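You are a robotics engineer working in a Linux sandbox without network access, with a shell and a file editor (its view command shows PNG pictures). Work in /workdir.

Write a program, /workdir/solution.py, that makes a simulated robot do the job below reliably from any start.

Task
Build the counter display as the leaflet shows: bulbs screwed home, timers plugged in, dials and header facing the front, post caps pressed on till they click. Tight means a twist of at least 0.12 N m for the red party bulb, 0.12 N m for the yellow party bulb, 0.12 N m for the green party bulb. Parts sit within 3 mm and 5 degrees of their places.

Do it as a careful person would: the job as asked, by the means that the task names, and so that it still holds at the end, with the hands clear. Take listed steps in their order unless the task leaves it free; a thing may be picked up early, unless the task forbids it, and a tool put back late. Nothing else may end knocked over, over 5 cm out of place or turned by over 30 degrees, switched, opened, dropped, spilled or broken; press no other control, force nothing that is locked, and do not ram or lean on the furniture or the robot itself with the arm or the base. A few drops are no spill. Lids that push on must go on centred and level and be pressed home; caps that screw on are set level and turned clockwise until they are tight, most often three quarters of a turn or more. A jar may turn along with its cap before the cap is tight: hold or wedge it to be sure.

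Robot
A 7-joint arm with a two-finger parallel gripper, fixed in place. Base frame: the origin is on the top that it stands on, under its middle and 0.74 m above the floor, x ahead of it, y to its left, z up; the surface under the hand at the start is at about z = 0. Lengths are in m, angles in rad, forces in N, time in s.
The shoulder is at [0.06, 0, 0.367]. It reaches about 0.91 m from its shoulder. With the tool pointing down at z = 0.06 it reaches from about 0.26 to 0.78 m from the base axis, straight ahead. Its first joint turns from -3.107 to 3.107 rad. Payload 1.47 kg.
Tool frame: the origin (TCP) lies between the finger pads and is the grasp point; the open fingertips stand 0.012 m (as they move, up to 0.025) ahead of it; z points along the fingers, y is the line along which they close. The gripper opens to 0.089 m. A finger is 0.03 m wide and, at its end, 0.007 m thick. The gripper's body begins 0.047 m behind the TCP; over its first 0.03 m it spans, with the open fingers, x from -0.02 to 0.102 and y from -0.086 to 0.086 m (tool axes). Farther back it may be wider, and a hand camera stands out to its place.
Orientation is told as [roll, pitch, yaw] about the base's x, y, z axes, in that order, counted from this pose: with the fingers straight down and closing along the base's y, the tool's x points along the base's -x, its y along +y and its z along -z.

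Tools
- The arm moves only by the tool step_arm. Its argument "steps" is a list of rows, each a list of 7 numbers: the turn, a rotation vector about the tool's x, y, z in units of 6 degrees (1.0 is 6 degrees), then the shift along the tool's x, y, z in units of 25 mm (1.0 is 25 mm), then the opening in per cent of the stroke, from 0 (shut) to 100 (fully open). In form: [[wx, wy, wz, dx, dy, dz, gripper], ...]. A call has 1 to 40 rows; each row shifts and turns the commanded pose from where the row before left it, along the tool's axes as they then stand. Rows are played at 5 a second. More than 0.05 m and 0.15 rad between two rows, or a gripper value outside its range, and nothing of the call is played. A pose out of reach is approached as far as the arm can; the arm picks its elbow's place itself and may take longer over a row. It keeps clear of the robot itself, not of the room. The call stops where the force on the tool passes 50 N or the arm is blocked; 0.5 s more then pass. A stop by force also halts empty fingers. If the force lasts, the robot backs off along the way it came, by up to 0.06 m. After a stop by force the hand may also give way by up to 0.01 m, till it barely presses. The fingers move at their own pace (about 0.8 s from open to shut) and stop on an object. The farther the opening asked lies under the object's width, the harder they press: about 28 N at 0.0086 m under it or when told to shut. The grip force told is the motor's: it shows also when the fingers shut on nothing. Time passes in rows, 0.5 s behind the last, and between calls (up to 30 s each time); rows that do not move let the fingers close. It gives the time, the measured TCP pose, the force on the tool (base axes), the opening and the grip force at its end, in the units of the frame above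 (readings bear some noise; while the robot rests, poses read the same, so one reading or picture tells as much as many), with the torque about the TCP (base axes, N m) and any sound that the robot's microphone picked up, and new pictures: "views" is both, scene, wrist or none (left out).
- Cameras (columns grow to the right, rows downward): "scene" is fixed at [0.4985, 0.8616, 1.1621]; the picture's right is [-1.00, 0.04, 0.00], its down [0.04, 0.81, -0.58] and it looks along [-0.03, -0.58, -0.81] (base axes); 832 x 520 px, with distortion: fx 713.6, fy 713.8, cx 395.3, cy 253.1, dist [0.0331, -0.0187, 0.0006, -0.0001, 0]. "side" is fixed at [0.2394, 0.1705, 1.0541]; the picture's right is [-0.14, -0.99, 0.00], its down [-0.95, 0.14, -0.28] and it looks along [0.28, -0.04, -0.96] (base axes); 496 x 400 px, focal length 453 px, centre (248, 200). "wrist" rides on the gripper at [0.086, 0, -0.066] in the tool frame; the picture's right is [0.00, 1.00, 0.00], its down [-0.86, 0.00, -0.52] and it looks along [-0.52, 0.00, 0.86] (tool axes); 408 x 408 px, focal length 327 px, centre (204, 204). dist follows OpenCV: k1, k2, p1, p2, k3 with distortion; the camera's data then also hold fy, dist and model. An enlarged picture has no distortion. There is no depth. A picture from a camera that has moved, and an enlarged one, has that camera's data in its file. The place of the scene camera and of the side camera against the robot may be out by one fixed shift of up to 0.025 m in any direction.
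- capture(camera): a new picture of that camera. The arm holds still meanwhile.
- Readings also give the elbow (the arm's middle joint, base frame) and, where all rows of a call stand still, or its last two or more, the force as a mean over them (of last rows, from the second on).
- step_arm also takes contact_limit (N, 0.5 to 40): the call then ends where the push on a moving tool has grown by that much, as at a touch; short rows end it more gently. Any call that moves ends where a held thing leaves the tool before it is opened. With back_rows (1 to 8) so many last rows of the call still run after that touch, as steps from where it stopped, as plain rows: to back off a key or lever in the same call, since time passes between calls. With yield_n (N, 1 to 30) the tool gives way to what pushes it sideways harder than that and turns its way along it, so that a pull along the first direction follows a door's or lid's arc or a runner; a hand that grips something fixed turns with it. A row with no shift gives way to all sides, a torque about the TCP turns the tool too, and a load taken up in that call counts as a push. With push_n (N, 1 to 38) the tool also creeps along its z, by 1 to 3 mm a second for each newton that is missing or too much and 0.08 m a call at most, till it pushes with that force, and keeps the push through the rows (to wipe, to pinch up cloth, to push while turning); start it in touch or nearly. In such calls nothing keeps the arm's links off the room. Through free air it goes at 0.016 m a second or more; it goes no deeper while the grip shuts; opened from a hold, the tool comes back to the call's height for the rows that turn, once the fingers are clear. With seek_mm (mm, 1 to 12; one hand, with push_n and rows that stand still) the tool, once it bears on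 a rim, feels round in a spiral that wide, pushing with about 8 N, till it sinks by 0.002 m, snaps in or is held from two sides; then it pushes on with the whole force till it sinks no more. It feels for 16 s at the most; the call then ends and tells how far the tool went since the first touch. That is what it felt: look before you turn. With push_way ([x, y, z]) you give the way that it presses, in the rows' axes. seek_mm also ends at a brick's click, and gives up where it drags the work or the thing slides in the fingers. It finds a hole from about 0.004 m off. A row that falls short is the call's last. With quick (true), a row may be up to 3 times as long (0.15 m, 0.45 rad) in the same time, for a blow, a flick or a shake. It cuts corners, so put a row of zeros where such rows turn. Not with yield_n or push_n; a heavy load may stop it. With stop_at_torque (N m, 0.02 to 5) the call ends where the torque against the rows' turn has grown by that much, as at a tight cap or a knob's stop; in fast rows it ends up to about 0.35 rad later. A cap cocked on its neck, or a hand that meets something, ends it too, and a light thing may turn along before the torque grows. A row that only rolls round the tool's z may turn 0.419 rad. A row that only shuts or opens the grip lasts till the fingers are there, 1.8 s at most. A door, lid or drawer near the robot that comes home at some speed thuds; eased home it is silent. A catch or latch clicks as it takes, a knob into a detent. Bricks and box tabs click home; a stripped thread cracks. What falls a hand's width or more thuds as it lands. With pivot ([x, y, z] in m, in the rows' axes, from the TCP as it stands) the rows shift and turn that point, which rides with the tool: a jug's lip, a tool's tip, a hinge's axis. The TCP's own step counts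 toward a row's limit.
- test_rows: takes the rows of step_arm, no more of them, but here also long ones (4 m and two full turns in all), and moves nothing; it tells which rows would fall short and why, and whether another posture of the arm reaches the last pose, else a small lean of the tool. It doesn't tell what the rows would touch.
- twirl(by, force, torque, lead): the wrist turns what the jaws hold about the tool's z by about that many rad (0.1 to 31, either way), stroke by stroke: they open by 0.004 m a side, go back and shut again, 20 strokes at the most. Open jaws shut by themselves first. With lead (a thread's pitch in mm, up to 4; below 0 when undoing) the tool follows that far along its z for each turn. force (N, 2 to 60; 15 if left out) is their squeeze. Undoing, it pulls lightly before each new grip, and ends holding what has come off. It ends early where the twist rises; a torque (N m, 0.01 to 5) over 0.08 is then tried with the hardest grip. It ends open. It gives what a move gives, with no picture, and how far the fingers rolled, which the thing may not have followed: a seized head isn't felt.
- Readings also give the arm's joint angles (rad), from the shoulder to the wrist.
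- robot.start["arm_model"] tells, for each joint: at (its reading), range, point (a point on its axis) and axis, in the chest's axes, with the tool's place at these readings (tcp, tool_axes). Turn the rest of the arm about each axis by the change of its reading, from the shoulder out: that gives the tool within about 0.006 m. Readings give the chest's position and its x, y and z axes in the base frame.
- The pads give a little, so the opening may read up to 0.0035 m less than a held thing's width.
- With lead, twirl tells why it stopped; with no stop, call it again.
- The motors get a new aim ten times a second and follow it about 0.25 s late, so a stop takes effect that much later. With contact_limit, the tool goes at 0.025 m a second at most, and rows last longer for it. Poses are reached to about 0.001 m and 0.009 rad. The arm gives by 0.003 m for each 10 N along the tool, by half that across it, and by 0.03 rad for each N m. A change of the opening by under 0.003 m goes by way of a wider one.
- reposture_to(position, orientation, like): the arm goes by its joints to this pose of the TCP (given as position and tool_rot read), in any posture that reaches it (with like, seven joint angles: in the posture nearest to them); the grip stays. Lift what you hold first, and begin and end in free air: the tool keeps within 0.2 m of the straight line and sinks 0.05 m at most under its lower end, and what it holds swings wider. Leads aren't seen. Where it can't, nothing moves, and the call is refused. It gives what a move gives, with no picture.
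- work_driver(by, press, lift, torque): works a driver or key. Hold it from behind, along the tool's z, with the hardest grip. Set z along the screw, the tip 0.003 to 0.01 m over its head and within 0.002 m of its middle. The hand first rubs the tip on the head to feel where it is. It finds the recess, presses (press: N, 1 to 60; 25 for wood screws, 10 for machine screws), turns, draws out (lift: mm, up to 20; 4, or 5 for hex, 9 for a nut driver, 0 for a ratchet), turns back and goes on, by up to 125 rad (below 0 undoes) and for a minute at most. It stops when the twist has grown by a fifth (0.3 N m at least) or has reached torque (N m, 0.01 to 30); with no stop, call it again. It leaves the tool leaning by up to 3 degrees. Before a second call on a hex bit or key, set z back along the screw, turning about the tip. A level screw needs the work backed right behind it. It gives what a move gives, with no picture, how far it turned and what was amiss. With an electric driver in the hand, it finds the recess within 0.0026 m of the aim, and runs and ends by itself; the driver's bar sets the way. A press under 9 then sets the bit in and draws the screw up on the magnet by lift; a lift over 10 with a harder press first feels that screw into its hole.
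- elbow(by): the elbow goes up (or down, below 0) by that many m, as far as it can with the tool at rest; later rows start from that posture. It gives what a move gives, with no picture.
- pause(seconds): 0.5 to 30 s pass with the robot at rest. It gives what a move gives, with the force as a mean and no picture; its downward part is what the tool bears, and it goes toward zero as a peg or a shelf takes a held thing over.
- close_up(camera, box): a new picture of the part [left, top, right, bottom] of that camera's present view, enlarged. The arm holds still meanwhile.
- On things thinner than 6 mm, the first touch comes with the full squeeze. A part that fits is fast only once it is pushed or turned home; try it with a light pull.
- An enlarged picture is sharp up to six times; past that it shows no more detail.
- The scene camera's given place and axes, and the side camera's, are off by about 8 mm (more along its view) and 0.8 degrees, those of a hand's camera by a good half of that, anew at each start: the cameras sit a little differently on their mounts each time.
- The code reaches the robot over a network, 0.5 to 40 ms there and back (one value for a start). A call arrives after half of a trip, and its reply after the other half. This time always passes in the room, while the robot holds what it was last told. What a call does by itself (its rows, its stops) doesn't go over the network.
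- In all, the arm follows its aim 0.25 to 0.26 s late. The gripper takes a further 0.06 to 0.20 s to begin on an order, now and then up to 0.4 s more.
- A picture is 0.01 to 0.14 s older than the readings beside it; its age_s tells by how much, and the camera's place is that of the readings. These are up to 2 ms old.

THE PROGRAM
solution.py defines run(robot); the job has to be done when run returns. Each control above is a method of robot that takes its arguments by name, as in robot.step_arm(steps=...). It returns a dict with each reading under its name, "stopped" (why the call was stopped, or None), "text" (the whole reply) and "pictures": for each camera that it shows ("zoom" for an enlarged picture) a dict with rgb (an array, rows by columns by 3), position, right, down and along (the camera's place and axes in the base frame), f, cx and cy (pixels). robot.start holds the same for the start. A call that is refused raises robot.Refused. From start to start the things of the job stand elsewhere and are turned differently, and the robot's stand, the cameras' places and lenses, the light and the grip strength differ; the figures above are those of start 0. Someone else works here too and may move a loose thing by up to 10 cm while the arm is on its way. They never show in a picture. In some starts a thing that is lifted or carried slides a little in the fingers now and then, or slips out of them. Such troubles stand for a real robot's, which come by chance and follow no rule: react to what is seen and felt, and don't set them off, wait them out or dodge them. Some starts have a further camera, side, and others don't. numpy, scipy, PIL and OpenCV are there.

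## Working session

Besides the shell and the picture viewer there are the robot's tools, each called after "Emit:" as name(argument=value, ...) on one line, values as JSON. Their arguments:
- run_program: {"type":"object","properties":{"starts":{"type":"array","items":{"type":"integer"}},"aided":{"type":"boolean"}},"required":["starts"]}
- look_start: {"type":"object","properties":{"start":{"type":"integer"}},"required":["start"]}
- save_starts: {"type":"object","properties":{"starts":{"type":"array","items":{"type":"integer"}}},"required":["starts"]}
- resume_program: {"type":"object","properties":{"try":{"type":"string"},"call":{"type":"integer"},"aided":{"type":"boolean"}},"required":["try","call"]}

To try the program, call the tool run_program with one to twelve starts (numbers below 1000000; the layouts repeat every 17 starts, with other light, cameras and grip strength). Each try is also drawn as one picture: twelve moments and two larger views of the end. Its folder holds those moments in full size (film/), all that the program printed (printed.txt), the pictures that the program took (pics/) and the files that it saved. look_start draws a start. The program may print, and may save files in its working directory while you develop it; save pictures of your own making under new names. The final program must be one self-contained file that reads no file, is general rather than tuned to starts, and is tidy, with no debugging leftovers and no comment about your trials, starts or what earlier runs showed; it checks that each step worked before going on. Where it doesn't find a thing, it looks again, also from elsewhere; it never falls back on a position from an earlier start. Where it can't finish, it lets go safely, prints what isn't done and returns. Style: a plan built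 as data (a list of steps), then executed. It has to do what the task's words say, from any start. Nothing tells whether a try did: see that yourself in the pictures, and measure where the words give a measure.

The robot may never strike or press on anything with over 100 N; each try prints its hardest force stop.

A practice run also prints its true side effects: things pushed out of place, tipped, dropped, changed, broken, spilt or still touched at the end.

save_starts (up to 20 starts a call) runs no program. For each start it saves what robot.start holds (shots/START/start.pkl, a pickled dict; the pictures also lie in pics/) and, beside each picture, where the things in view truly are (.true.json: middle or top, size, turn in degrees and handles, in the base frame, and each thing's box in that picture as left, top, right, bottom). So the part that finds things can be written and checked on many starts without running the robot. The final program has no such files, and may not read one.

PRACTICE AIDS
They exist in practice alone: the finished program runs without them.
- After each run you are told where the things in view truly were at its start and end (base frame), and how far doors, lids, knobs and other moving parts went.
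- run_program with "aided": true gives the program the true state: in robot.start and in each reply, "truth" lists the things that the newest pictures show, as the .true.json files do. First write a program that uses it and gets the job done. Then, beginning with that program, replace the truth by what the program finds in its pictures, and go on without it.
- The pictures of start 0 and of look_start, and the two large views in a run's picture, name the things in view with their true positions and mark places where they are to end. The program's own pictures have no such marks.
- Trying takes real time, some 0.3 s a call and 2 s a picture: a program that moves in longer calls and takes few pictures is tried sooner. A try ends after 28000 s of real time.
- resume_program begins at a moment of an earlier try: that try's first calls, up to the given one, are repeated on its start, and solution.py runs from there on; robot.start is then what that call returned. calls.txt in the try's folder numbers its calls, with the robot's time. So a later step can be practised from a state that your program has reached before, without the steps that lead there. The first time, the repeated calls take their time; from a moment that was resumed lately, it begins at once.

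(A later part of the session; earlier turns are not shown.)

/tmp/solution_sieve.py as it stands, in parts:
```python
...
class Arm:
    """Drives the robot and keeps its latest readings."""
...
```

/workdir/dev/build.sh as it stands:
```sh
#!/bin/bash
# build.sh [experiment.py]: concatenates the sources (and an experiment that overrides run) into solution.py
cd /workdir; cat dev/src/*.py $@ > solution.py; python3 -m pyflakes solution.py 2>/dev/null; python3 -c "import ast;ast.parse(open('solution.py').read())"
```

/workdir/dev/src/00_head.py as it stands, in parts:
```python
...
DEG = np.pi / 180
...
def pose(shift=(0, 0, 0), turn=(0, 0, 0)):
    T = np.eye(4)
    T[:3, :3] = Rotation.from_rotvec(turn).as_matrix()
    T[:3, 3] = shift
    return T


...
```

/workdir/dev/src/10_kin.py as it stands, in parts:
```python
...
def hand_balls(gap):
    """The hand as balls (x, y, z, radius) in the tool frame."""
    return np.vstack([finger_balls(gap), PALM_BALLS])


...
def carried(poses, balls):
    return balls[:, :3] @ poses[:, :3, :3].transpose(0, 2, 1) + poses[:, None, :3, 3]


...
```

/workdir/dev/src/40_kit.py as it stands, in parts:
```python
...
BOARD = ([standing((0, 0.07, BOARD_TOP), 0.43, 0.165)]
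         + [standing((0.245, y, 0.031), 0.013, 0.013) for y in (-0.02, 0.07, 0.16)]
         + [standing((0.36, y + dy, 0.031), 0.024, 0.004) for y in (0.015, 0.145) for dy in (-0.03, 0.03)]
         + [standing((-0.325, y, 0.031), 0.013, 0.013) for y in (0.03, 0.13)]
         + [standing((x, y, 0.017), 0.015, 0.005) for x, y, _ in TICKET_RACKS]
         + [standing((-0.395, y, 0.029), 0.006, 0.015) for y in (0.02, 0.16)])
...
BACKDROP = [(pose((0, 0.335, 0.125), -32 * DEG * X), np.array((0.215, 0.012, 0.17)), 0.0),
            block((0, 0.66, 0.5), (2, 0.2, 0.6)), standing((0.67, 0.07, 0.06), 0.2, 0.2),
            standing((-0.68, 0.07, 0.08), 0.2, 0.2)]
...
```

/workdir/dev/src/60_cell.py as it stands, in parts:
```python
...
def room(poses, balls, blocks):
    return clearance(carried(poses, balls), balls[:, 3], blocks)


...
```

```bash
cd /workdir && cat dev/brief.py | head -30; for s in 99 92; do echo "#### $s"; grep -v "^ *$" runs/034_start$s/printed.txt | cut -c1-170 | grep -v "^ stroke" | head -150; done
```

```text
"""compact view of a run's log: only what is out of the ordinary"""
import sys,re,glob,os
LIM=int(os.environ.get('LIM',3))
import numpy as np
def vec(l,key):
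    m=re.search(key+r' \[([^\]]*)\]',l);return np.array(m.group(1).split(),float) if m else np.zeros(3)
for r in sys.argv[1:]:
  for d in sorted(glob.glob('/workdir/runs/%03d_start%s'%(int(r.split(':')[0]),(r+':*').split(':')[1]))):
    print('#####',d);head=head0=None;CNT={};began=False;pend=[];streak=0
    for l in open(d+'/printed.txt'):
        l=re.sub(r' +',' ',l.rstrip());s=l.strip()
        if not s: continue
        if s.startswith('=='): head=head0=s;began=True;continue
        w=s.split()[0];show=True
        if w=='spot': show=(' False ' in s and began) or (' True ' in s and np.abs(vec(s,'err')).max()>(2 if began else 8))
        elif w=='hold': show=np.abs(vec(s,'err')).max()>1.5 or np.abs(vec(s,'shift')).max()>2.5 or np.abs(vec(s,'turn')).max()>3
        elif w=='confirm': show=' False ' in s or 'views 1' not in s or float(s.split()[5])>0.7 or np.abs(vec(s,'true off')).max()>1.5
        elif w=='choose': show='stopover' in s
        elif w=='stroke': show=np.abs(vec(s,'F')).max()>6
        elif w=='tight': show=False
        elif w in('find','study'): show=' False ' in s or np.abs(vec(s,'err')).max()>(7 if w=='find' else 2)
        elif w=='sunk': a=s.split();show=abs(float(a[2])-float(a[4]))>(5 if a[4]=='19.0' else 2)
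        elif w=='plinth': show=np.abs(vec(s,'plinth')).max()>1.3
        elif w=='~heard': show='snap' not in s
        elif w=='align': show=float(s.split()[3])<0.85
        elif w=='touch': show=not(head and ('ticket' in head or 'header' in head) and abs((vec(s,'foot')-vec(s,'goal'))[2])<0.9 and 2.5<abs((vec(s,'foot')-vec(s,'goal'))[0])<10)
        if 'torque grew' in s: show=False
        if w in('spot','find','study') and ' False ' in s:
            streak+=1;show=show and streak<6 and w!='find' and not(w=='spot' and streak>1)
        elif 'nowhere' not in s:
#### 99
('post', 'cap')
 align 6 sup 0.91 n 801 kit [255.4  19.8] -89.97 mount [ 1.9  2.7 -8.1] [-9.5  1.8 10.4]
 align 6 sup 0.91 n 801 kit [255.4  19.8] -89.97 mount [ 1.9  2.7 -8.1] [-9.5  1.8 10.4]
 spot 5 red party bulb False err [-15.9 -16.5   0.2] yaw - tilt 0.0/0 sup 0.15 n 7
 spot 5 yellow party bulb True err [-0.2 -0.5  0.1] yaw - tilt 0.0/0 sup 1.00 n 48
 spot 5 green party bulb False err [-18.9  13.5   0.2] yaw - tilt 0.0/0 sup 0.10 n 5
 spot 5 dial timer True err [ 1.3 -1.1 -3.2] yaw 0 tilt 1.2/0 sup 0.84 n 84
 spot 5 dial timer True err [ 1.5 -0.1 -3.4] yaw 0 tilt 1.0/0 sup 0.86 n 86
 spot 15 red price ticket True err [-0.2  0.1  0. ] yaw 0 tilt 1.3/0 sup 0.88 n 42
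 spot 15 yellow price ticket True err [-0.1 -0.4 -0. ] yaw -1 tilt 0.3/0 sup 0.78 n 62
 spot 15 green price ticket True err [ 0.  -1.5  0. ] yaw 0 tilt 0.2/0 sup 0.96 n 46
 spot 15 grooved post True err [ 0.4 -1.9 -0.5] yaw 7 tilt 0.2/0 sup 0.77 n 86
 spot 15 grooved post True err [ 0.8 -1.1 -0.5] yaw 0 tilt 0.3/0 sup 0.91 n 102
 spot 15 header board True err [-1.  -0.8 -0.1] yaw 0 tilt 0.7/0 sup 0.90 n 75
 spot 15 post cap False err [  6.2 -20.8  -0. ] yaw 27 tilt 0.0/0 sup 0.02 n 1
 spot 15 post cap True err [-0.3 -2.5  0. ] yaw 2 tilt 0.0/0 sup 1.00 n 44
 spot 5 red party bulb False err [-15.9 -16.5   0.2] yaw - tilt 0.0/0 sup 0.15 n 7
 study 15 - 19 red party bulb True at [269. 186.  35.] views 2 err [ 0.2 -0.4  0.2] yaw - tilt 0.0/0 sup 0.87 n 116 cpu 12
 find 5 red party bulb True err [ 0.2 -0.4  0.2] yaw - tilt 0.0/0 cpu 12.6
 spot 5 green party bulb False err [-18.9  13.5   0.2] yaw - tilt 0.0/0 sup 0.10 n 5
 study 19 - 23 green party bulb True at [273.  54.  35.] views 2 err [ 0.1 -0.6  0.2] yaw - tilt 0.0/0 sup 0.92 n 109 cpu 13
 find 5 green party bulb True err [ 0.1 -0.6  0.2] yaw - tilt 0.0/0 cpu 13.1
 spot 15 post cap False err [  6.2 -20.8  -0. ] yaw 27 tilt 0.0/0 sup 0.02 n 1
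 study 23 - 30 post cap True at [-310.  -22.   35.] views 2 err [ 0.1 -2.1  1.9] yaw 2 tilt 15.5/0 sup 0.91 n 84 cpu 12
 find 15 post cap True err [ 0.1 -2.1  1.9] yaw 2 tilt 15.5/0 cpu 12.6
== stand up the left post call 30 t=96
 choose 32 lean 0 seat 0 roll 0 w 16 
 spot 37 grooved post True err [-0.4 -0.9 -0.6] yaw 1 tilt 0.0/0 sup 0.90 n 76
 DROP 42 at [-269.   24.   71.]
  ~moved 43 step_arm t=126 grooved post [-325.  131.   98.] -> [-267.   25.   98.] yaw -90.0 -80.0 tilt 0 tcp [-267.   24.  236.]
  ~moved 43 step_arm t=126 grooved post [-267.   25.  160.] -> [-325.  131.   98.] yaw -90.0 -90.0 tilt 0 tcp [-267.   24.  236.]
stand up the left post: the part has left the fingers
 spot 47 grooved post True err [ 0.4  0.2 -0.5] yaw -4 tilt 0.2/0 sup 0.82 n 71
 choose 49 lean 0 seat 0 roll 0 w 16 
 spot 52 grooved post True err [ 0.2 -0.2 -0.6] yaw -1 tilt 0.1/0 sup 0.89 n 81
 hold 59 foot shift [-0.7 -0.5 -0.2] turn [ 0.1 -0.3  0. ] err [0.3 0.3 0.3] yaw -1 tilt 0.2/0 sup 0.73 n 80
  plinth [0.7 0.1] sup 0.87 n 132
 sunk 64 34.8 of 35.0
 confirm 69 True views 1 0.29 err [ 0.4 -0.9 -0.7] yaw 2 tilt 0.2/0 true off [-0.7  0.7  0.5] sup 0.82 n 92
== stand up the right post call 69 t=167
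 choose 71 lean 0 seat 0 roll 0 w 16 
 spot 75 grooved post True err [-2.6 -0.8 -0.6] yaw 1 tilt 1.6/0 sup 0.72 n 66
 DROP 80 at [-321.  128.   93.]
  ~moved 81 step_arm t=185 grooved post [-316.  127.  182.] -> [-296.  242.   18.] yaw -90.0 45.0 tilt 96 tcp [-318.  127.  259.]
stand up the right post: the part has left the fingers
 spot 85 grooved post False err [ -31.8 -111.8   81.4] yaw -89 tilt 1.6/95 sup 0.31 n 27
 spot 87 grooved post False err [ -23.1 -114.3   81.5] yaw -89 tilt 1.5/95 sup 0.29 n 24
 study 87 - 91 grooved post True at [-288.  205.   35.] views 2 err [ 1.  -0.6 -0.4] yaw -6 tilt 95.3/95 sup 0.81 n 168 cpu 13
 find 87 grooved post True err [ 1.  -0.6 -0.4] yaw -6 tilt 95.3/95 cpu 13.7
 choose 93 lean 30 seat 65 roll 0 w 16 
  ~stopped 96 step_arm stopped in row 4: the arm was blocked; the commanded pose is now the measured one
stand up the right post: the arm was stopped on its way: stopped in row 4: the arm was blocked; the commanded pose is now the measured one
 choose 98 lean 30 seat 65 roll 0 w 16 
  ~stopped 99 step_arm stopped in row 2: the arm was blocked (hand on something outside); the commanded pose is now the measured one
stand up the right post: the arm was stopped on its way: stopped in row 2: the arm was blocked (hand on something outside); the commanded pose is now the measured one
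 choose 101 lean 30 seat 65 roll 0 w 16 
  ~stopped 102 step_arm stopped in row 1: the arm was blocked (hand on something outside); the commanded pose is now the measured one
stand up the right post: the arm was stopped on its way: stopped in row 1: the arm was blocked (hand on something outside); the commanded pose is now the measured one
 choose 104 lean 30 seat 65 roll 0 w 16 
  ~stopped 105 step_arm stopped in row 1: the arm was blocked (hand on something outside); the commanded pose is now the measured one
stand up the right post: the arm was stopped on its way: stopped in row 1: the arm was blocked (hand on something outside); the commanded pose is now the measured one
 choose 107 lean 30 seat 65 roll 0 w 16 
  ~stopped 108 step_arm stopped in row 1: the arm was blocked (hand on something outside); the commanded pose is now the measured one
stand up the right post: the arm was stopped on its way: stopped in row 1: the arm was blocked (hand on something outside); the commanded pose is now the measured one
 choose 110 lean 30 seat 65 roll 0 w 16 
  ~stopped 111 step_arm stopped in row 1: the arm was blocked (hand on something outside); the commanded pose is now the measured one
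stand up the right post: the arm was stopped on its way: stopped in row 1: the arm was blocked (hand on something outside); the commanded pose is now the measured one
 choose 113 lean 30 seat 65 roll 0 w 16 
  ~stopped 114 step_arm stopped in row 1: the arm was blocked (hand on something outside); the commanded pose is now the measured one
stand up the right post: the arm was stopped on its way: stopped in row 1: the arm was blocked (hand on something outside); the commanded pose is now the measured one
 choose 116 lean 30 seat 65 roll 0 w 16 
  ~stopped 117 step_arm stopped in row 1: the arm was blocked (hand on something outside); the commanded pose is now the measured one
stand up the right post: the arm was stopped on its way: stopped in row 1: the arm was blocked (hand on something outside); the commanded pose is now the measured one
 choose 119 lean 30 seat 65 roll 0 w 16 
  ~stopped 120 step_arm stopped in row 1: the arm was blocked (hand on something outside); the commanded pose is now the measured one
stand up the right post: the arm was stopped on its way: stopped in row 1: the arm was blocked (hand on something outside); the commanded pose is now the measured one
== press on the left cap call 120 t=235
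 choose 122 lean 16 seat 0 roll 0 w 23 
 spot 126 post cap True err [1.1 0.8 1.1] yaw -1 tilt 15.5/0 sup 0.96 n 44
 DROP 131 at [-311.  -24.  117.]
  ~heard 132 step_arm thud
  ~moved 132 step_arm t=255 post cap [-240.  -44.   18.] -> [-372.   49.   18.] yaw -90.0 143.0 tilt 0 tcp [-306.  -16.  152.]
  ~moved 132 step_arm t=255 post cap [-310.  -23.  125.] -> [-240.  -44.   18.] yaw -117.0 -90.0 tilt 0 tcp [-306.  -16.  152.]
press on the left cap: the part has left the fingers
 spot 136 post cap False err [-74.9  20.9   1.1] yaw -28 tilt 15.5/0 sup 0.00 n 0
 spot 138 post cap False err [-69.5  22.4  -0.3] yaw -28 tilt 15.4/0 sup 0.00 n 0
 study 138 - 145 post cap True at [-369.   50.   35.] views 2 err [ 0.5 -0.7 -0. ] yaw 1 tilt 0.0/0 sup 0.62 n 48 cpu 12
 find 138 post cap True err [ 0.5 -0.7 -0. ] yaw 1 tilt 0.0/0 cpu 12.1
 choose 147 lean 31 seat 30 roll 7 w 23 
 spot 151 post cap True err [-0.4 -0.2 -0. ] yaw 0 tilt 0.0/0 sup 0.89 n 41
 spot 157 green price ticket True err [ 0.1 -0.4  0. ] yaw 0 tilt 0.3/0 sup 0.78 n 36
 spot 157 header board True err [-0.  -0.6  0. ] yaw 0 tilt 2.4/2 sup 0.86 n 68
 spot 157 post cap True err [ 2.3 -0.1 -0. ] yaw -4 tilt 180.0/0 sup 0.62 n 20
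press on the left cap: the hand met something on its way to the part
 choose 159 lean 30 seat 150 roll 0 w 23 stopover [-49. 160.  21.] tilt 89
press on the left cap: there is no free way
 choose 162 lean 30 seat 150 roll 0 w 23 stopover [-49. 160.  21.] tilt 89
press on the left cap: there is no free way
 choose 164 lean 30 seat 150 roll 0 w 23 stopover [-49. 160.  21.] tilt 89
press on the left cap: there is no free way
 choose 166 lean 30 seat 150 roll 0 w 23 stopover [-49. 160.  21.] tilt 89
press on the left cap: there is no free way
 choose 168 lean 30 seat 150 roll 0 w 23 stopover [-49. 160.  21.] tilt 89
press on the left cap: there is no free way
 choose 170 lean 30 seat 150 roll 0 w 23 stopover [-49. 160.  21.] tilt 89
press on the left cap: there is no free way
 choose 172 lean 30 seat 150 roll 0 w 23 stopover [-49. 160.  21.] tilt 89
press on the left cap: there is no free way
 choose 174 lean 30 seat 150 roll 0 w 23 stopover [-49. 160.  21.] tilt 89
press on the left cap: there is no free way
== press on the right cap call 174 t=313
 choose 176 lean 15 seat 15 roll 0 w 23 
 spot 179 post cap True err [-0.2 -0.8  0.1] yaw 0 tilt 0.0/0 sup 1.00 n 46
 DROP 184 at [-171.  -33.  113.]
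  ~moved 185 step_arm t=371 post cap [-170.  -33.  122.] -> [-170.  -32.   66.] yaw -90.0 -89.0 tilt 0 tcp [-177.  -33.  145.]
press on the right cap: the part has left the fingers
 spot 189 post cap True err [ 0.4 -0.2  0. ] yaw -1 tilt 0.0/0 sup 0.78 n 36
 choose 191 lean 0 seat 0 roll 0 w 23 
 spot 194 post cap True err [ 0.6 -0.6  0.1] yaw 0 tilt 0.0/0 sup 0.98 n 45
 hold 200 foot shift [0.3 0.2 0.2] turn [ 0.   0.6 -0. ] err [ 0.6 -0.8 -0.6] yaw 0 tilt 0.4/0 sup 0.76 n 68
  plinth [-0.6 -0.3] sup 0.85 n 146
 sunk 204 20.9 of 9.0
 hold 207 foot shift [-0.4 -1.2  0.2] turn [ 0.  -1.2 -0. ] err [-0.4 -0.9 -0.6] yaw 0 tilt 1.2/1 sup 0.69 n 68
 sunk 211 21.8 of 9.0
 hold 214 foot shift [ 0.  -0.1  0. ] turn [ 0.   0.1 -0. ] err [-0.1 -1.5 -1.4] yaw 0 tilt 0.2/0 sup 0.78 n 61
  plinth [-0.2  0.6] sup 0.94 n 116
 sunk 218 21.0 of 9.0
 hold 222 foot shift [-0.3  0.2  0.2] turn [-0.  -0.8 -0. ] err [-0.6 -1.5 -1.5] yaw 0 tilt 1.2/0 sup 0.79 n 62
  touch 225 foot [-169.7  -33.3   56.3] goal [-169.2  -33.6   47.1] F [ 0.3 -0.6  0.4]
press on the right cap: it does not find its seat
 choose 229 lean 0 seat 0 roll 0 w 23 
 spot 232 post cap True err [ 0.5 -0.3  0.1] yaw 0 tilt 0.0/0 sup 0.96 n 44
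 hold 238 foot shift [-0.3  0.   0.5] turn [-0.1 -1.   0.1] err [ 0.3 -0.  -0.9] yaw 0 tilt 1.0/0 sup 0.49 n 49
  plinth [ 0.3 -0.5] sup 0.92 n 123
 sunk 242 21.3 of 9.0
 hold 245 foot shift [0.  1.2 0.3] turn [ 0.   0.1 -0. ] err [ 0.2 -1.4 -0.5] yaw 0 tilt 0.3/1 sup 0.82 n 63
 sunk 249 21.5 of 9.0
 hold 252 foot shift [ 0.   0.1 -0.2] turn [-0.  -0.1  0. ] err [ 1.9 -0.4 -0.1] yaw 0 tilt 0.4/0 sup 0.76 n 58
 sunk 256 20.7 of 9.0
 hold 260 foot shift [-0.1 -0.1  0.1] turn [-0.  -0.1  0. ] err [ 1.3 -0.7 -0.3] yaw 0 tilt 0.3/1 sup 0.81 n 62
  touch 263 foot [-169.7  -32.2   56.7] goal [-168.8  -32.9   47.1] F [-0.2  0.3  0.1]
press on the right cap: it does not find its seat
 choose 267 lean 0 seat 0 roll 0 w 23 
 spot 270 post cap True err [ 0.8 -0.3  0. ] yaw 0 tilt 0.0/0 sup 0.98 n 45
 hold 276 foot shift [-0.1 -1.2 -0.6] turn [ 0.  -0.2  0. ] err [-0.9 -1.6 -0. ] yaw 0 tilt 0.4/0 sup 0.79 n 61
 sunk 280 20.8 of 9.0
 hold 283 foot shift [-0.3 -0.2 -0.2] turn [ 0. -1. -0.] err [ 2.3 -1.2  0.9] yaw 0 tilt 0.7/1 sup 0.79 n 60
 sunk 287 21.2 of 9.0
 hold 291 foot shift [-0.4  0.3  0.9] turn [ 0.  -1.1 -0. ] err [ 0.2  0.4 -0.2] yaw 0 tilt 0.6/2 sup 0.65 n 50
 sunk 295 21.6 of 9.0
#### 92
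('post', 'cap')
 align 6 sup 0.98 n 858 kit [ 255.2 -179.8] -89.99 mount [ 5.3  0.6 -2. ] [ 2.2  9.3 -6. ]
 align 6 sup 0.98 n 858 kit [ 255.2 -179.8] -89.99 mount [ 5.3  0.6 -2. ] [ 2.3  9.3 -6. ]
 spot 6 red party bulb True err [-0.5 -0.9  0.3] yaw - tilt 0.0/0 sup 1.00 n 48
 spot 6 yellow party bulb False err [-17.2 -18.8   0.2] yaw - tilt 0.0/0 sup 0.08 n 4
 spot 6 green party bulb True err [-0.3 -1.   0.3] yaw - tilt 0.0/0 sup 1.00 n 48
 spot 6 dial timer True err [ 0.2 -0.8 -0.2] yaw 0 tilt 0.4/0 sup 0.87 n 87
 spot 6 dial timer True err [-0.  -0.9 -0.4] yaw 0 tilt 0.4/0 sup 0.88 n 88
 spot 14 red price ticket True err [-0.5 -0.4  0. ] yaw -1 tilt 1.6/0 sup 0.81 n 39
 spot 14 yellow price ticket True err [-0.9 -0.6  0. ] yaw 0 tilt 0.5/0 sup 0.89 n 71
 spot 14 green price ticket True err [-0.3 -1.5  0. ] yaw 0 tilt 0.7/0 sup 1.00 n 48
 spot 14 grooved post True err [-0.4 -1.1 -0.5] yaw 0 tilt 0.1/0 sup 0.90 n 101
 spot 14 grooved post True err [-0.5 -1.2 -0.5] yaw 0 tilt 0.0/0 sup 0.96 n 107
 spot 14 header board True err [-1.3 -1.1 -0. ] yaw 0 tilt 0.5/0 sup 1.00 n 90
 spot 14 post cap True err [-1.8 -2.6  0. ] yaw 0 tilt 0.0/0 sup 0.68 n 30
 spot 14 post cap True err [-1.8 -3.7  0. ] yaw 5 tilt 180.0/0 sup 0.61 n 49
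 spot 6 yellow party bulb False err [-17.2 -18.8   0.2] yaw - tilt 0.0/0 sup 0.08 n 4
 study 14 - 18 yellow party bulb True at [270. -11.  35.] views 2 err [-0.4 -0.8  0.2] yaw - tilt 0.0/0 sup 1.00 n 123 cpu 14
 find 6 yellow party bulb True err [-0.4 -0.8  0.2] yaw - tilt 0.0/0 cpu 13.9
== stand up the left post call 18 t=56
 choose 20 lean 0 seat 0 roll 0 w 16 
 spot 24 grooved post True err [-0.1 -1.6 -0.6] yaw 0 tilt 0.1/0 sup 0.95 n 108
 DROP 29 at [-256.  102.  121.]
  ~heard 30 step_arm thud
  ~moved 30 step_arm t=86 grooved post [-255.  102.  209.] -> [-178.  117.   32.] yaw -90.0 -170.0 tilt 86 tcp [-256.  102.  286.]
  ~moved 30 step_arm t=86 red price ticket [-245.  116.   27.] -> [-246.  119.   27.] yaw -90.0 -90.0 tilt 10 tcp [-256.  102.  286.]
  ~moved 31 step_arm t=88 grooved post [-178.  117.   32.] -> [-179.  120.   17.] yaw -170.0 -101.0 tilt 90 tcp [-256.  102.  286.]
  ~moved 31 step_arm t=88 red price ticket [-246.  119.   27.] -> [-254.  126.   29.] yaw -90.0 -88.0 tilt 38 tcp [-256.  102.  286.]
stand up the left post: the part has left the fingers
 spot 34 grooved post False err [69.2 71.4 -0.5] yaw 0 tilt 0.2/0 sup 0.30 n 24
 study 34 - 38 grooved post True at [-174.  133.   35.] views 2 err [-0.3 -1.9  0. ] yaw -136 tilt 90.0/90 sup 0.82 n 198 cpu 13
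 find 34 grooved post True err [-0.3 -1.9  0. ] yaw -136 tilt 90.0/90 cpu 13.7
 choose 40 lean 30 seat 60 roll 0 w 16 
 spot 43 grooved post True err [ 1.2 -0.3 -0.1] yaw 48 tilt 90.0/90 sup 0.80 n 96
 hold 50 foot shift [-5.2 -0.   0. ] turn [ 0.  -1.3 -0. ] err [ 0.4 -0.7 -3.4] yaw 0 tilt 1.1/0 sup 0.77 n 117
  ~moved 53 step_arm t=142 red price ticket [-254.  126.   29.] -> [-253.  129.   17.] yaw -89.0 -88.0 tilt 111 tcp [-95.  66. 217.]
 sunk 55 38.8 of 35.0
 confirm 59 True views 1 0.23 err [-0.6 -1.  -0.5] yaw 1 tilt 0.2/0 true off [0.2 0.9 0.5] sup 0.90 n 101
== stand up the right post call 59 t=153
 choose 61 lean 0 seat 0 roll 0 w 16 
 spot 65 grooved post True err [-2.5 -1.1 -0.5] yaw -2 tilt 1.3/0 sup 0.82 n 75
 DROP 70 at [-285.   26.   81.]
  ~moved 71 step_arm t=170 grooved post [-120.   67.  124.] -> [-280.   28.   98.] yaw -90.0 -92.0 tilt 1 tcp [-281.   28.  243.]
  ~moved 71 step_arm t=170 grooved post [-281.   28.  169.] -> [-120.   67.  124.] yaw -92.0 -90.0 tilt 0 tcp [-281.   28.  243.]
stand up the right post: the part has left the fingers
 spot 75 grooved post True err [-0.7 -1.4 -0.5] yaw 0 tilt 0.1/0 sup 0.95 n 84
 choose 77 lean 0 seat 0 roll 0 w 16 
 spot 80 grooved post True err [-0.7 -1.4 -0.6] yaw 0 tilt 0.2/0 sup 0.91 n 84
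 hold 87 foot shift [ 1.3 -0.6  0.7] turn [0.2 0.6 0. ] err [-1.1 -0.3 -1. ] yaw 0 tilt 0.4/0 sup 0.54 n 59
 sunk 92 35.7 of 35.0
 confirm 97 True views 1 0.13 err [ 0.1 -0.7 -0.1] yaw 0 tilt 0.2/0 true off [-0.2  0.5  0.5] sup 0.80 n 66
== press on the left cap call 97 t=214
 choose 99 lean 15 seat 15 roll 0 w 23 
 spot 103 post cap True err [-0.4 -0.8  0.1] yaw 0 tilt 0.0/0 sup 0.96 n 44
 DROP 108 at [-228.  -35.  104.]
  ~moved 109 step_arm t=234 post cap [-240.  -44.   18.] -> [-209.   26.   20.] yaw -90.0 -26.0 tilt 90 tcp [-229.  -26.  138.]
  ~moved 109 step_arm t=234 post cap [-228.  -33.  113.] -> [-240.  -44.   18.] yaw -90.0 -90.0 tilt 0 tcp [-229.  -26.  138.]
press on the left cap: the part has left the fingers
 spot 113 post cap True err [-1.2 -1.4  0. ] yaw 1 tilt 0.0/0 sup 0.91 n 32
  ~stopped 117 step_arm stopped in row 20: the force on the tool passed its limit at 50 N (the readings are from after the stop); the commanded pose is now the measured o
 drag 113 - 118 [-241.  -45.   18.] -> [-338.  -71.   18.] err [-97.7 -27.3   0. ] yaw 1 tilt 0.0/0
 spot 122 post cap False err [-97.7 -27.3   0. ] yaw 1 tilt 0.0/0 sup 0.00 n 0
 spot 122 post cap True err [ 0.5 -0.3  0.1] yaw 1 tilt 0.0/0 sup 0.68 n 30
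 spot 122 post cap False err [-97.7 -27.3   0. ] yaw 1 tilt 0.0/0 sup 0.00 n 0
 study 122 - 132 post cap True at [-217.   14.   35.] views 3 err [-0.4 -0.9  0.5] yaw 0 tilt 90.0/90 sup 0.83 n 103 cpu 23
 find 122 post cap True err [-0.4 -0.9  0.5] yaw 0 tilt 90.0/90 cpu 23.4
press on the left cap: there is no way to take hold of it
 choose 134 lean 15 seat 15 roll 0 w 23 
 spot 138 post cap True err [-0.3 -0.9  0.1] yaw 0 tilt 0.0/0 sup 0.96 n 44
 hold 144 foot shift [-0.  -0.2 -0. ] turn [ 0.  -0.2 -0.1] err [-1.4 -0.9 -0.3] yaw 0 tilt 0.2/0 sup 0.91 n 71
  plinth [-0.9 -0. ] sup 0.99 n 80
  ~heard 148 step_arm snap
 sunk 148 9.5 of 9.0
 confirm 152 True views 1 0.16 err [-0.7 -0.7  0. ] yaw 0 tilt 0.7/0 true off [ 0.8  0.5 -0. ] sup 0.96 n 48
== press on the right cap call 152 t=337
 choose 154 lean 30 seat 60 roll 7 w 23 
 spot 158 post cap True err [ 1.5 -2.6  0.5] yaw 2 tilt 90.0/90 sup 0.91 n 20
 choose 160 lean 0 seat 90 roll 0 w 23 stopover [ 45. 168.  20.] tilt 89
 spot 165 post cap True err [-0.  -1.1  0.6] yaw 21 tilt 90.0/90 sup 0.95 n 38
 DROP 169 at [-216.   28.   77.]
  ~moved 170 step_arm t=366 post cap [-120.   67.  212.] -> [-209.   25.   20.] yaw 180.0 -18.0 tilt 90 tcp [-208.   24.   98.]
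  ~moved 170 step_arm t=366 post cap [-210.   25.   77.] -> [-120.   67.  212.] yaw -26.0 180.0 tilt 0 tcp [-208.   24.   98.]
press on the right cap: the part has left the fingers
 spot 175 post cap True err [ 0.7 -1.5  0.6] yaw -8 tilt 90.0/90 sup 0.97 n 29
 choose 177 lean 0 seat 90 roll 0 w 23 stopover [ 45. 168.  20.] tilt 89
 spot 181 post cap True err [-0.2 -0.4  0.6] yaw 38 tilt 90.0/90 sup 0.96 n 44
 hold 187 foot shift [-0.2  0.2 -0.9] turn [ 0.1 -1.   0.1] err [ 0.4 -0.1  0.6] yaw -4 tilt 89.3/90 sup 0.78 n 95
  touch 190 foot [ 44.6 168.3  21.6] goal [ 45.  167.5  10.5] F [-0.5  1.5  0.1]
 choose 194 lean 30 seat 60 roll 0 w 23 
 spot 198 post cap True err [-0.1 -0.5  0.5] yaw -24 tilt 90.0/90 sup 0.93 n 28
 hold 205 foot shift [ 0.2  0.1 -0.1] turn [-0.   0.7  0.1] err [ 0.4 -1.6  0.4] yaw 0 tilt 0.7/1 sup 0.92 n 66
  plinth [-0.  0.] sup 0.00 n 0
  ~heard 209 step_arm snap
 sunk 209 8.7 of 9.0
 confirm 214 True views 1 0.26 err [-0.2 -0.9 -0. ] yaw 0 tilt 1.2/0 true off [ 0.8  0.6 -0. ] sup 0.86 n 43
                                                                                                                                                                          
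```

```bash
cd /workdir && ls runs/034_start92 | head -20; sed -n 112,119p runs/034_start92/calls.txt | cut -c1-700; echo; sed -n 93,100p runs/034_start99/calls.txt | cut -c1-500; ls runs/034_start99/film
```

```text
calls.txt
d0006_spot0.pkl
d0006_spot1.pkl
d0006_spot2.pkl
d0006_spot3.pkl
d0006_spot4.pkl
d0014_spot10.pkl
d0014_spot11.pkl
d0014_spot12.pkl
d0014_spot5.pkl
d0014_spot6.pkl
d0014_spot7.pkl
d0014_spot8.pkl
d0014_spot9.pkl
d0016_study1.pkl
d0024_spot9.pkl
d0034_spot9.pkl
d0036_study9.pkl
d0043_spot9.pkl
d0050_hold9.pkl
112 238.7 s step_arm
113 238.7 s capture
114 244.8 s step_arm
115 247.6 s reposture_to
116 252.0 s step_arm
117 256.8 s step_arm
118 258.3 s step_arm
119 259.8 s step_arm

93 214.1 s test_rows
94 215.6 s step_arm
95 219.4 s reposture_to
96 221.5 s step_arm
97 221.9 s test_rows
98 221.9 s test_rows
99 223.9 s step_arm
100 224.3 s test_rows
00_0s.png
01_32s.png
02_69s.png
03_133s.png
04_191s.png
05_266s.png
06_346s.png
07_480s.png
08_664s.png
09_875s.png
10_971s.png
11_1121s.png
```

```bash
cd /workdir && python dev/brief.py 34:88 34:86 34:116 34:89 34:91 34:87 | cut -c1-190 | grep -v "plinth moved"
```

```text
##### /workdir/runs/034_start88
('ticket',)
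 study 17 - 21 dial timer True at [370. 146. 35.] views 2 err [ 0.3 -0.1 -3. ] yaw 0 tilt 0.0/0 sup 0.92 n 187 cpu 14
== slot in the red ticket call 27 t=105
 DROP 40 at [-160. 75. 91.]
 ~moved 41 t=144 red ticket [-160. 75. 109.] -> [-160. 75. 53.] yaw -90.0 -90.0 tilt 0 tcp [-160. 75. 132.]
slot in the red ticket: the part has left the fingers
 touch 59 foot [-73.1 -65.2 46.3] goal [-81.1 -66. 46.2] F [ 0.3 -1.8 -0.5]
== slot in the yellow ticket call 66 t=190
 DROP 81 at [-244. 183. 126.]
 ~moved 82 t=217 yellow ticket [-246. 183. 144.] -> [-246. 206. 16.] yaw -90.0 -85.0 tilt 106 tcp [-246. 183. 167.]
slot in the yellow ticket: the part has left the fingers
 spot 86 yellow ticket False err [ 1.3 -21.3 11. ] yaw -5 tilt 0.0/106 sup 0.16 n 13
 choose 95 lean 13 seat 120 roll 0 w 50 stopover [-136. 151. 10.] tilt 89
 touch 107 foot [-138. 150. 11.2] goal [-136. 151.2 0.5] F [0. 0.2 0.2]
== slot in the green ticket call 133 t=329
 DROP 148 at [-150. 28. 82.]
 ~moved 149 t=359 green ticket [-150. 28. 100.] -> [-150. 29. 53.] yaw -90.0 -90.0 tilt 0 tcp [-151. 28. 124.]
slot in the green ticket: the part has left the fingers
 touch 167 foot [ 71.6 -66. 46.5] goal [ 62.9 -66. 46.2] F [ 0. -1.6 -0.8]
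 touch 168 foot [ 71.7 -66.4 46.1] goal [ 62.9 -66. 46.2] F [-0.4 -1. 0.3]
 touch 169 foot [ 72.5 -65.8 41.5] goal [ 73.1 -66. 40.2] F [-0.5 0.7 0.4]
##### /workdir/runs/034_start86
('ticket',)
 study 21 - 27 post cap True at [-300. -38. 35.] views 2 err [-0.4 -0.6 2.1] yaw 1 tilt 9.2/0 sup 0.89 n 82 cpu 12
== slot in the red ticket call 27 t=89
 DROP 42 at [-194. 92. 85.]
 ~moved 43 t=128 red ticket [-195. 92. 104.] -> [-195. 92. 27.] yaw -135.0 -135.0 tilt 0 tcp [-195. 92. 127.]
slot in the red ticket: the part has left the fingers
 touch 62 foot [-73.6 -65.8 45.9] goal [-81.1 -66. 46.2] F [-0.1 -0.2 -0.4]
== slot in the yellow ticket call 69 t=179
 ~slide 84 yellow ticket [-0.8 -0. 3.1] tilt 0
 DROP 84 at [-176. 133. 128.]
 ~moved 85 t=206 yellow ticket [-175. 133. 143.] -> [-175. 133. 27.] yaw -135.0 -135.0 tilt 0 tcp [-177. 133. 169.]
slot in the yellow ticket: the part has left the fingers
 touch 104 foot [ -1.4 -65.6 46.3] goal [ -9.1 -66. 46.2] F [-1.1 0.1 -0.1]
== slot in the green ticket call 111 t=254
 DROP 126 at [-223. 40. 54.]
 ~moved 127 t=278 green ticket [-222. 40. 73.] -> [-217. 40. 34.] yaw -135.0 -135.0 tilt 17 tcp [-224. 40. 96.]
slot in the green ticket: the part has left the fingers
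 spot 131 green ticket False err [-6.1 -0.2 -7. ] yaw 0 tilt 0.1/17 sup 0.47 n 24
 touch 151 foot [ 70.5 -66.5 45.9] goal [ 62.9 -66. 46.2] F [ 0.3 -1. 0.3]
##### /workdir/runs/034_start116
('ticket',)
== slot in the red ticket call 21 t=67
 DROP 34 at [-218. 98. 125.]
 ~moved 35 t=99 red ticket [-218. 98. 143.] -> [-217. 99. 27.] yaw -90.0 -89.0 tilt 0 tcp [-218. 115. 160.]
slot in the red ticket: the part has left the fingers
== slot in the yellow ticket call 61 t=143
 DROP 74 at [-204. 152. 128.]
 ~moved 75 t=164 yellow ticket [-204. 154. 147.] -> [-205. 154. 27.] yaw -90.0 -90.0 tilt 0 tcp [-205. 157. 166.]
slot in the yellow ticket: the part has left the fingers
== slot in the green ticket call 100 t=207
 DROP 114 at [-221. 40. 54.]
 ~moved 115 t=230 green ticket [-221. 40. 72.] -> [-227. 47. 27.] yaw -90.0 -90.0 tilt 11 tcp [-221. 43. 91.]
slot in the green ticket: the part has left the fingers
 spot 120 green ticket False err [ 6.1 -8. 0. ] yaw 0 tilt 0.3/11 sup 0.32 n 26
 ~stopped 142 stopped in row 8: the held thing left the tool
 ~moved 142 t=272 green ticket [-226. 46. 27.] -> [-227. 43. 27.] yaw -90.0 -90.0 tilt 0 tcp [-227. 57. 81.]
slot in the green ticket: the part has left the fingers
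 spot 149 green ticket True err [ 0.7 2.1 -0. ] yaw 0 tilt 1.2/0 sup 1.00 n 81
##### /workdir/runs/034_start89
('ticket',)
== slot in the red ticket call 29 t=91
 DROP 49 at [-224. 105. 122.]
 ~moved 50 t=121 red ticket [-225. 105. 140.] -> [-225. 105. 27.] yaw -90.0 -89.0 tilt 0 tcp [-224. 122. 158.]
slot in the red ticket: the part has left the fingers
 touch 76 foot [-70.8 -65.4 42.4] goal [-72. -66. 37.2] F [-1. 0.6 0.5]
 ~stopped 77 stopped in row 2: it sank and bears again, or is held from two sides
== slot in the yellow ticket call 83 t=169
 DROP 96 at [-244. 182. 70.]
 ~moved 97 t=192 yellow ticket [-244. 182. 89.] -> [-245. 199. 16.] yaw -90.0 -90.0 tilt 109 tcp [-248. 182. 109.]
slot in the yellow ticket: the part has left the fingers
 spot 101 yellow ticket False err [ -0.4 -14.5 11. ] yaw 0 tilt 0.0/109 sup 0.46 n 21
 spot 104 yellow ticket True err [-0.1 -9.9 11. ] yaw 0 tilt 4.1/109 sup 0.74 n 43
 spot 122 yellow ticket False err [ -0.1 -11.1 11. ] yaw 0 tilt 0.0/109 sup 0.06 n 5
 choose 130 lean 10 seat 120 roll 0 w 50 stopover [-136. 151. 10.] tilt 89
 hold 140 foot shift [ 3.6 -0. -0.2] turn [-0.4 1.2 0.4] err [0.9 1.4 1.5] yaw 2 tilt 88.6/88 sup 0.59 n 82
 touch 143 foot [-135.8 150.7 12.9] goal [-135.3 150.9 0.5] F [0.4 1.5 0.2]
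== slot in the green ticket call 171 t=311
 DROP 185 at [-169. 26. 65.]
 ~slide 186 green ticket [13. -0.1 27.5] tilt 0
slot in the green ticket: the part has left the fingers
 touch 205 foot [ 71.6 -66.3 38.3] goal [ 72. -66. 37.2] F [-0.2 -3.6 -1.5]
##### /workdir/runs/034_start91
('timer', 'green bulb')
 study 13 - 17 dial timer True at [374. 173. 35.] views 2 err [-0.7 0.1 -3. ] yaw 0 tilt 0.0/0 sup 0.95 n 193 cpu 15
== screw in the green bulb call 17 t=48
 DROP 27 at [175. 52. 99.]
 ~moved 28 t=75 green bulb [175. 52. 138.] -> [169. 61. 51.] yaw -135.0 -139.0 tilt 71 tcp [175. 52. 160.]
screw in the green bulb: the part has left the fingers
 spot 32 green bulb False err [ 9.6 -10. 23.2] yaw - tilt 0.1/71 sup 0.06 n 3
screw in the green bulb: the hand met something on its way to the part
screw in the green bulb: the hand met something on its way to the part
screw in the green bulb: the hand met something on its way to the part
 choose 78 lean 16 seat 84 roll 0 w 45 stopover [ 74. 212. 15.] tilt 73
 ~moved 82 t=179 green bulb [164. 61. 51.] -> [165. 56. 52.] yaw -136.0 -127.0 tilt 72 tcp [163. 48. 68.]
 ~moved 83 t=180 green bulb [165. 56. 52.] -> [161. 52. 52.] yaw -127.0 -116.0 tilt 73 tcp [163. 46. 68.]
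 hold 87 foot shift [0. 0. 0.] turn [-0. -0. -0.] err [2.3 8.6 0.8] yaw - tilt 73.1/57 sup 0.16 n 14
 touch 89 foot [ 73.1 213.1 22.2] goal [ 73.9 212. 4.7] F [-0.8 0.2 -0.6]
 spot 97 green bulb False err [-3. 10.6 7.9] yaw - tilt 72.6/73 sup 0.13 n 13
== plug in the left timer call 154 t=333
 DROP 164 at [337. 146. 61.]
 ~moved 165 t=351 dial timer [338. 147. 89.] -> [302. 164. 35.] yaw 11.0 -123.0 tilt 90 tcp [338. 147. 115.]
plug in the left timer: the part has left the fingers
 spot 169 dial timer False err [ 52.5 -10.8 5.3] yaw 134 tilt 0.1/90 sup 0.17 n 17
 choose 177 lean 30 seat 90 roll 0 w 36 stopover [ 85. 185. 53.] tilt 89
 hold 187 foot shift [ 0.7 0.1 -1.5] turn [-0.1 -0.4 -0.3] err [-0.2 -1.8 0.6] yaw 1 tilt 89.9/90 sup 0.45 n 37
 touch 190 foot [ 85.2 185.2 53.6] goal [ 84.4 185.2 42.9] F [-1.2 0.3 0.2]
 hold 206 foot shift [ 3.2 -0. -0.4] turn [-0.1 2.6 0. ] err [-0.6 -1.9 -0.4] yaw 0 tilt 2.4/0 sup 0.71 n 48
 touch 209 foot [-149.6 -22.1 56.5] goal [-148. -22. 50.] F [-0.6 -0.2 0.3]
 ~stopped 210 stopped in row 2: it sank and bears again, or is held from two sides
 ~moved 219 t=482 dial timer [-148. -22. 71.] -> [-148. -22. 66.] yaw -135.0 -135.0 tilt 0 tcp [-148. -21. 118.]
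== plug in the right timer call 223 t=488
 DROP 233 at [273. 15. 111.]
 ~moved 234 t=506 yellow bulb [245. -19. 48.] -> [243. -23. 48.] yaw -135.0 -115.0 tilt 11 tcp [273. 7. 162.]
 ~moved 234 t=506 dial timer [-148. -22. 66.] -> [275. -2. 35.] yaw -135.0 5.0 tilt 90 tcp [273. 7. 162.]
 ~moved 234 t=506 dial timer [273. 15. 138.] -> [-148. -22. 66.] yaw -136.0 -135.0 tilt 0 tcp [273. 7. 162.]
plug in the right timer: the part has left the fingers
 spot 238 dial timer False err [-2.1 16.7 2. ] yaw -140 tilt 0.7/90 sup 0.27 n 20
 choose 244 lean 45 seat 90 roll 0 w 32 stopover [-85. 135. 53.] tilt 89
 choose 250 lean 30 seat 90 roll 0 w 36 stopover [131. 194. 53.] tilt 89
 hold 259 foot shift [-1.3 2. -0.2] turn [-0. -0.2 0. ] err [-1.2 0.5 -1.8] yaw -180 tilt 90.2/90 sup 0.61 n 41
 touch 262 foot [128.7 196.1 51.9] goal [128.7 195. 42.9] F [-0.3 0.3 0.6]
 spot 270 dial timer False err [-1.8 -0.2 -1.1] yaw 180 tilt 90.0/90 sup 0.51 n 26
 plinth [-0.4 -2.6] sup 0.80 n 43
 touch 298 foot [147.1 -22.1 57.5] goal [148. -22. 50.] F [-0.5 -0.8 0.4]
 ~stopped 299 stopped in row 2: it sank and bears again, or is held from two sides
 confirm 312 True views 1 0.89 err [ 1.1 -2.1 0. ] yaw -3 tilt 3.4/0 true off [-1.1 4. 0. ] sup 0.54 n 51
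##### /workdir/runs/034_start87
('timer', 'green bulb')
 study 17 - 21 dial timer True at [380. 139. 35.] views 2 err [-0.5 -0.2 -3. ] yaw 0 tilt 0.0/0 sup 0.94 n 190 cpu 14
== screw in the green bulb call 27 t=90
 DROP 37 at [166. 45. 70.]
 ~moved 38 t=116 green bulb [166. 46. 109.] -> [166. 46. 74.] yaw -90.0 -90.0 tilt 0 tcp [166. 47. 130.]
screw in the green bulb: by hand
 ~moved 41 t=119 green bulb [166. 46. 74.] -> [165. 53. 99.] yaw -90.0 -90.0 tilt 1 tcp [165. 54. 155.]
 ~moved 42 t=121 green bulb [165. 53. 99.] -> [168. 70. 50.] yaw -90.0 -89.0 tilt 65 tcp [165. 55. 154.]
 spot 44 green bulb False err [ -1.2 -24.1 24.2] yaw - tilt 0.8/65 sup 0.23 n 11
screw in the green bulb: the hand met something on its way to the part
 hold 72 foot shift [ 3. -1.1 -7.6] turn [ 0.2 3.9 -0.5] err [-1.1 -1. 0.6] yaw - tilt 3.6/5 sup 0.52 n 75
 hold 75 foot shift [ 0.1 -0.2 0. ] turn [ 0.1 -0. -0.2] err [-1.3 -1.8 0.3] yaw - tilt 0.3/2 sup 0.70 n 101
 stroke 104 twist -0.01 F [ 3.7 -6.9 0. ] gap 44.4 q7 1.74 tcp [ 73.7 5.8 105. ] [0.084]
== plug in the left timer call 118 t=272
 DROP 128 at [330. 120. 80.]
 ~moved 129 t=290 dial timer [330. 120. 108.] -> [325. 108. 35.] yaw -45.0 -50.0 tilt 50 tcp [330. 120. 132.]
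plug in the left timer: the part has left the fingers
 spot 133 dial timer False err [ 5.9 11.4 2. ] yaw 5 tilt 0.6/50 sup 0.36 n 35
 choose 139 lean 37 seat 12 roll 0 w 56 stopover [-60. 160. 9.] tilt 0
 ~refused 142 reposture_to it found no way there; nothing moved
 ~stopped 143 stopped in row 9: the arm was blocked (arm near the robot's body)
plug in the left timer: the arm was stopped on its way: stopped in row 9: the arm was blocked (arm near the robot's body)
 choose 145 lean 37 seat 12 roll 0 w 56 stopover [-60. 160. 9.] tilt 0
 ~refused 146 reposture_to it found no way there; nothing moved
plug in the left timer: the hand met something on its way to the part
 choose 159 lean 29 seat 28 roll 0 w 56 stopover [-60. 160. 9.] tilt 0
plug in the left timer: the fingers did not close on the part
 choose 173 lean 49 seat 90 roll 0 w 32 stopover [ 23. 190. 53.] tilt 89
 touch 186 foot [ 22.8 191.9 54.6] goal [ 22.6 190.6 42.9] F [-0.1 -0.6 0.7]
== plug in the right timer call 215 t=520
 DROP 225 at [292. 13. 67.]
 ~moved 226 t=538 yellow bulb [245. -20. 48.] -> [240. -20. 48.] yaw -90.0 -91.0 tilt 11 tcp [291. 6. 118.]
 ~moved 226 t=538 dial timer [-149. -21. 66.] -> [292. 23. 35.] yaw -90.0 -86.0 tilt 24 tcp [291. 6. 118.]
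 ~moved 226 t=538 dial timer [291. 13. 94.] -> [-149. -21. 66.] yaw -91.0 -90.0 tilt 0 tcp [291. 6. 118.]
plug in the right timer: the part has left the fingers
 spot 231 dial timer False err [ -1.1 -10.5 2. ] yaw -5 tilt 0.4/24 sup 0.41 n 41
 choose 237 lean 8 seat 15 roll 0 w 52 stopover [-140. 160. 9.] tilt 0
 touch 250 foot [-138.7 161.1 8.8] goal [-139.6 160.9 -1. ] F [ 0.1 0. -0.7]
 spot 258 dial timer False err [-5.7 -9.3 1.8] yaw 0 tilt 0.2/24 sup 0.30 n 30
 ~slide 276 dial timer [-2. -0.6 -2.2] tilt 0
```

View /workdir/runs/034_start99/film/05_266s.png

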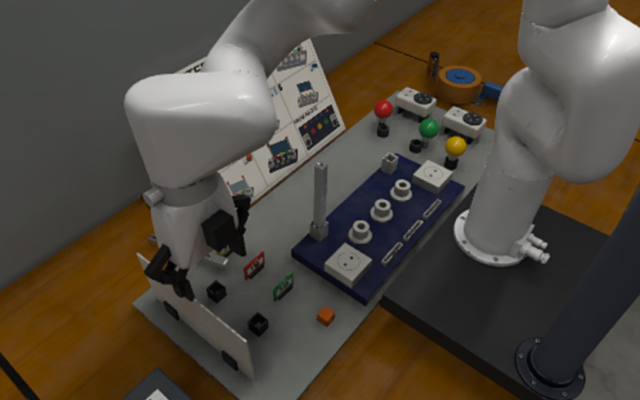

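```bash
cd /workdir && cat > dev/exp_look.py <<'EOF'
def run(robot):
    arm=Arm(robot);K=pose((.256,.02,0),-90*DEG*Z)
    print('tool',(inv(K)@arm.tool).round(3),'q',arm.q,'F',arm.force)
    B=carried((inv(K)@arm.tool)[None],hand_balls(arm.gap))[0];r=hand_balls(arm.gap)[:,3]
    print('max y',(B[:,1]+r).max(),'min z',(B[:,2]-r).min(),'max x',(B[:,0]+r).max())
    for i,p in enumerate(BACKDROP+BOARD[:1]): print(i,room((inv(K)@arm.tool)[None],hand_balls(arm.gap),[p]))
    robot.capture(camera='scene');robot.capture(camera='wrist')
EOF
bash dev/build.sh dev/exp_look.py
```

```text
(no output)
```

Emit:
resume_program(try="034_start99", call=102)

```text
start 99: the program ran to its end; ended at 226 s after 2 calls; force stops 0; side effects: none; picture: runs/035_start99/film.png
truly, at the start (base frame, m): grooved post middle [0.286, 0.345, 0.098], turned -90.0 degrees; grooved post middle [0.386, 0.345, 0.098], turned -90.0 degrees; header board middle [0.346, 0.415, 0.074], turned 0.0 degrees; red price ticket middle [0.371, 0.265, 0.027], turned -90.0 degrees; yellow price ticket middle [0.441, 0.265, 0.027], turned -90.0 degrees; green price ticket middle [0.301, 0.265, 0.027], turned -90.0 degrees; post cap middle [0.231, 0.336, 0.018], turned -117.0 degrees; post cap middle [0.211, 0.26, 0.018], turned -90.0 degrees; red party bulb middle [0.432, -0.241, 0.048], turned 42.0 degrees; yellow party bulb middle [0.236, -0.225, 0.048], turned -90.0 degrees; green party bulb middle [0.312, -0.244, 0.048], turned 47.0 degrees; dial timer middle [0.271, -0.34, 0.04], turned -90.0 degrees; dial timer middle [0.401, -0.34, 0.04], turned -90.0 degrees; display leaflet middle [0.596, 0.02, 0.133], turned -90.0 degrees; display kit board middle [0.326, 0.02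, 0.019], turned -90.0 degrees; display plinth middle [0.256, 0.02, 0.04], turned -90.0 degrees
truly, at the end (base frame, m): grooved post middle [0.322, 0.14, 0.124], turned -90.0 degrees; grooved post middle [0.385, 0.387, 0.102], turned -90.0 degrees; header board middle [0.346, 0.418, 0.074], turned 0.0 degrees; red price ticket middle [0.371, 0.265, 0.027], turned -90.0 degrees; yellow price ticket middle [0.441, 0.265, 0.027], turned -90.0 degrees; green price ticket middle [0.301, 0.265, 0.027], turned -90.0 degrees; post cap middle [0.231, 0.336, 0.018], turned -117.0 degrees; post cap middle [0.211, 0.26, 0.018], turned -90.0 degrees; red party bulb middle [0.432, -0.241, 0.048], turned 42.0 degrees; yellow party bulb middle [0.236, -0.225, 0.048], turned -90.0 degrees; green party bulb middle [0.312, -0.244, 0.048], turned 47.0 degrees; dial timer middle [0.271, -0.34, 0.04], turned -90.0 degrees; dial timer middle [0.401, -0.34, 0.04], turned -90.0 degrees; display leaflet middle [0.596, 0.02, 0.133], turned -90.0 degrees; label feeder middle [0.269, 0.565, 0.038], turned -90.0 degrees; display kit board middle [0.326, 0.02, 0.019], turned -90.0 degrees
tool [[-0.227  0.968  0.103 -0.302]
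 [ 0.834  0.248 -0.492  0.28 ]
 [-0.502 -0.026 -0.864  0.082]
 [ 0.     0.     0.     1.   ]] q [0.508 1.157 0.038 0.939 0.126 1.546 0.241] F [ 0.4 -0.2  0.8]
max y 0.45665586969063343 min z 0.05305190249430965 max x -0.23924711549830435
0 [0.02430362]
1 [0.00334413]
2 [0.71374865]
3 [0.11520102]
4 [0.058838]
```

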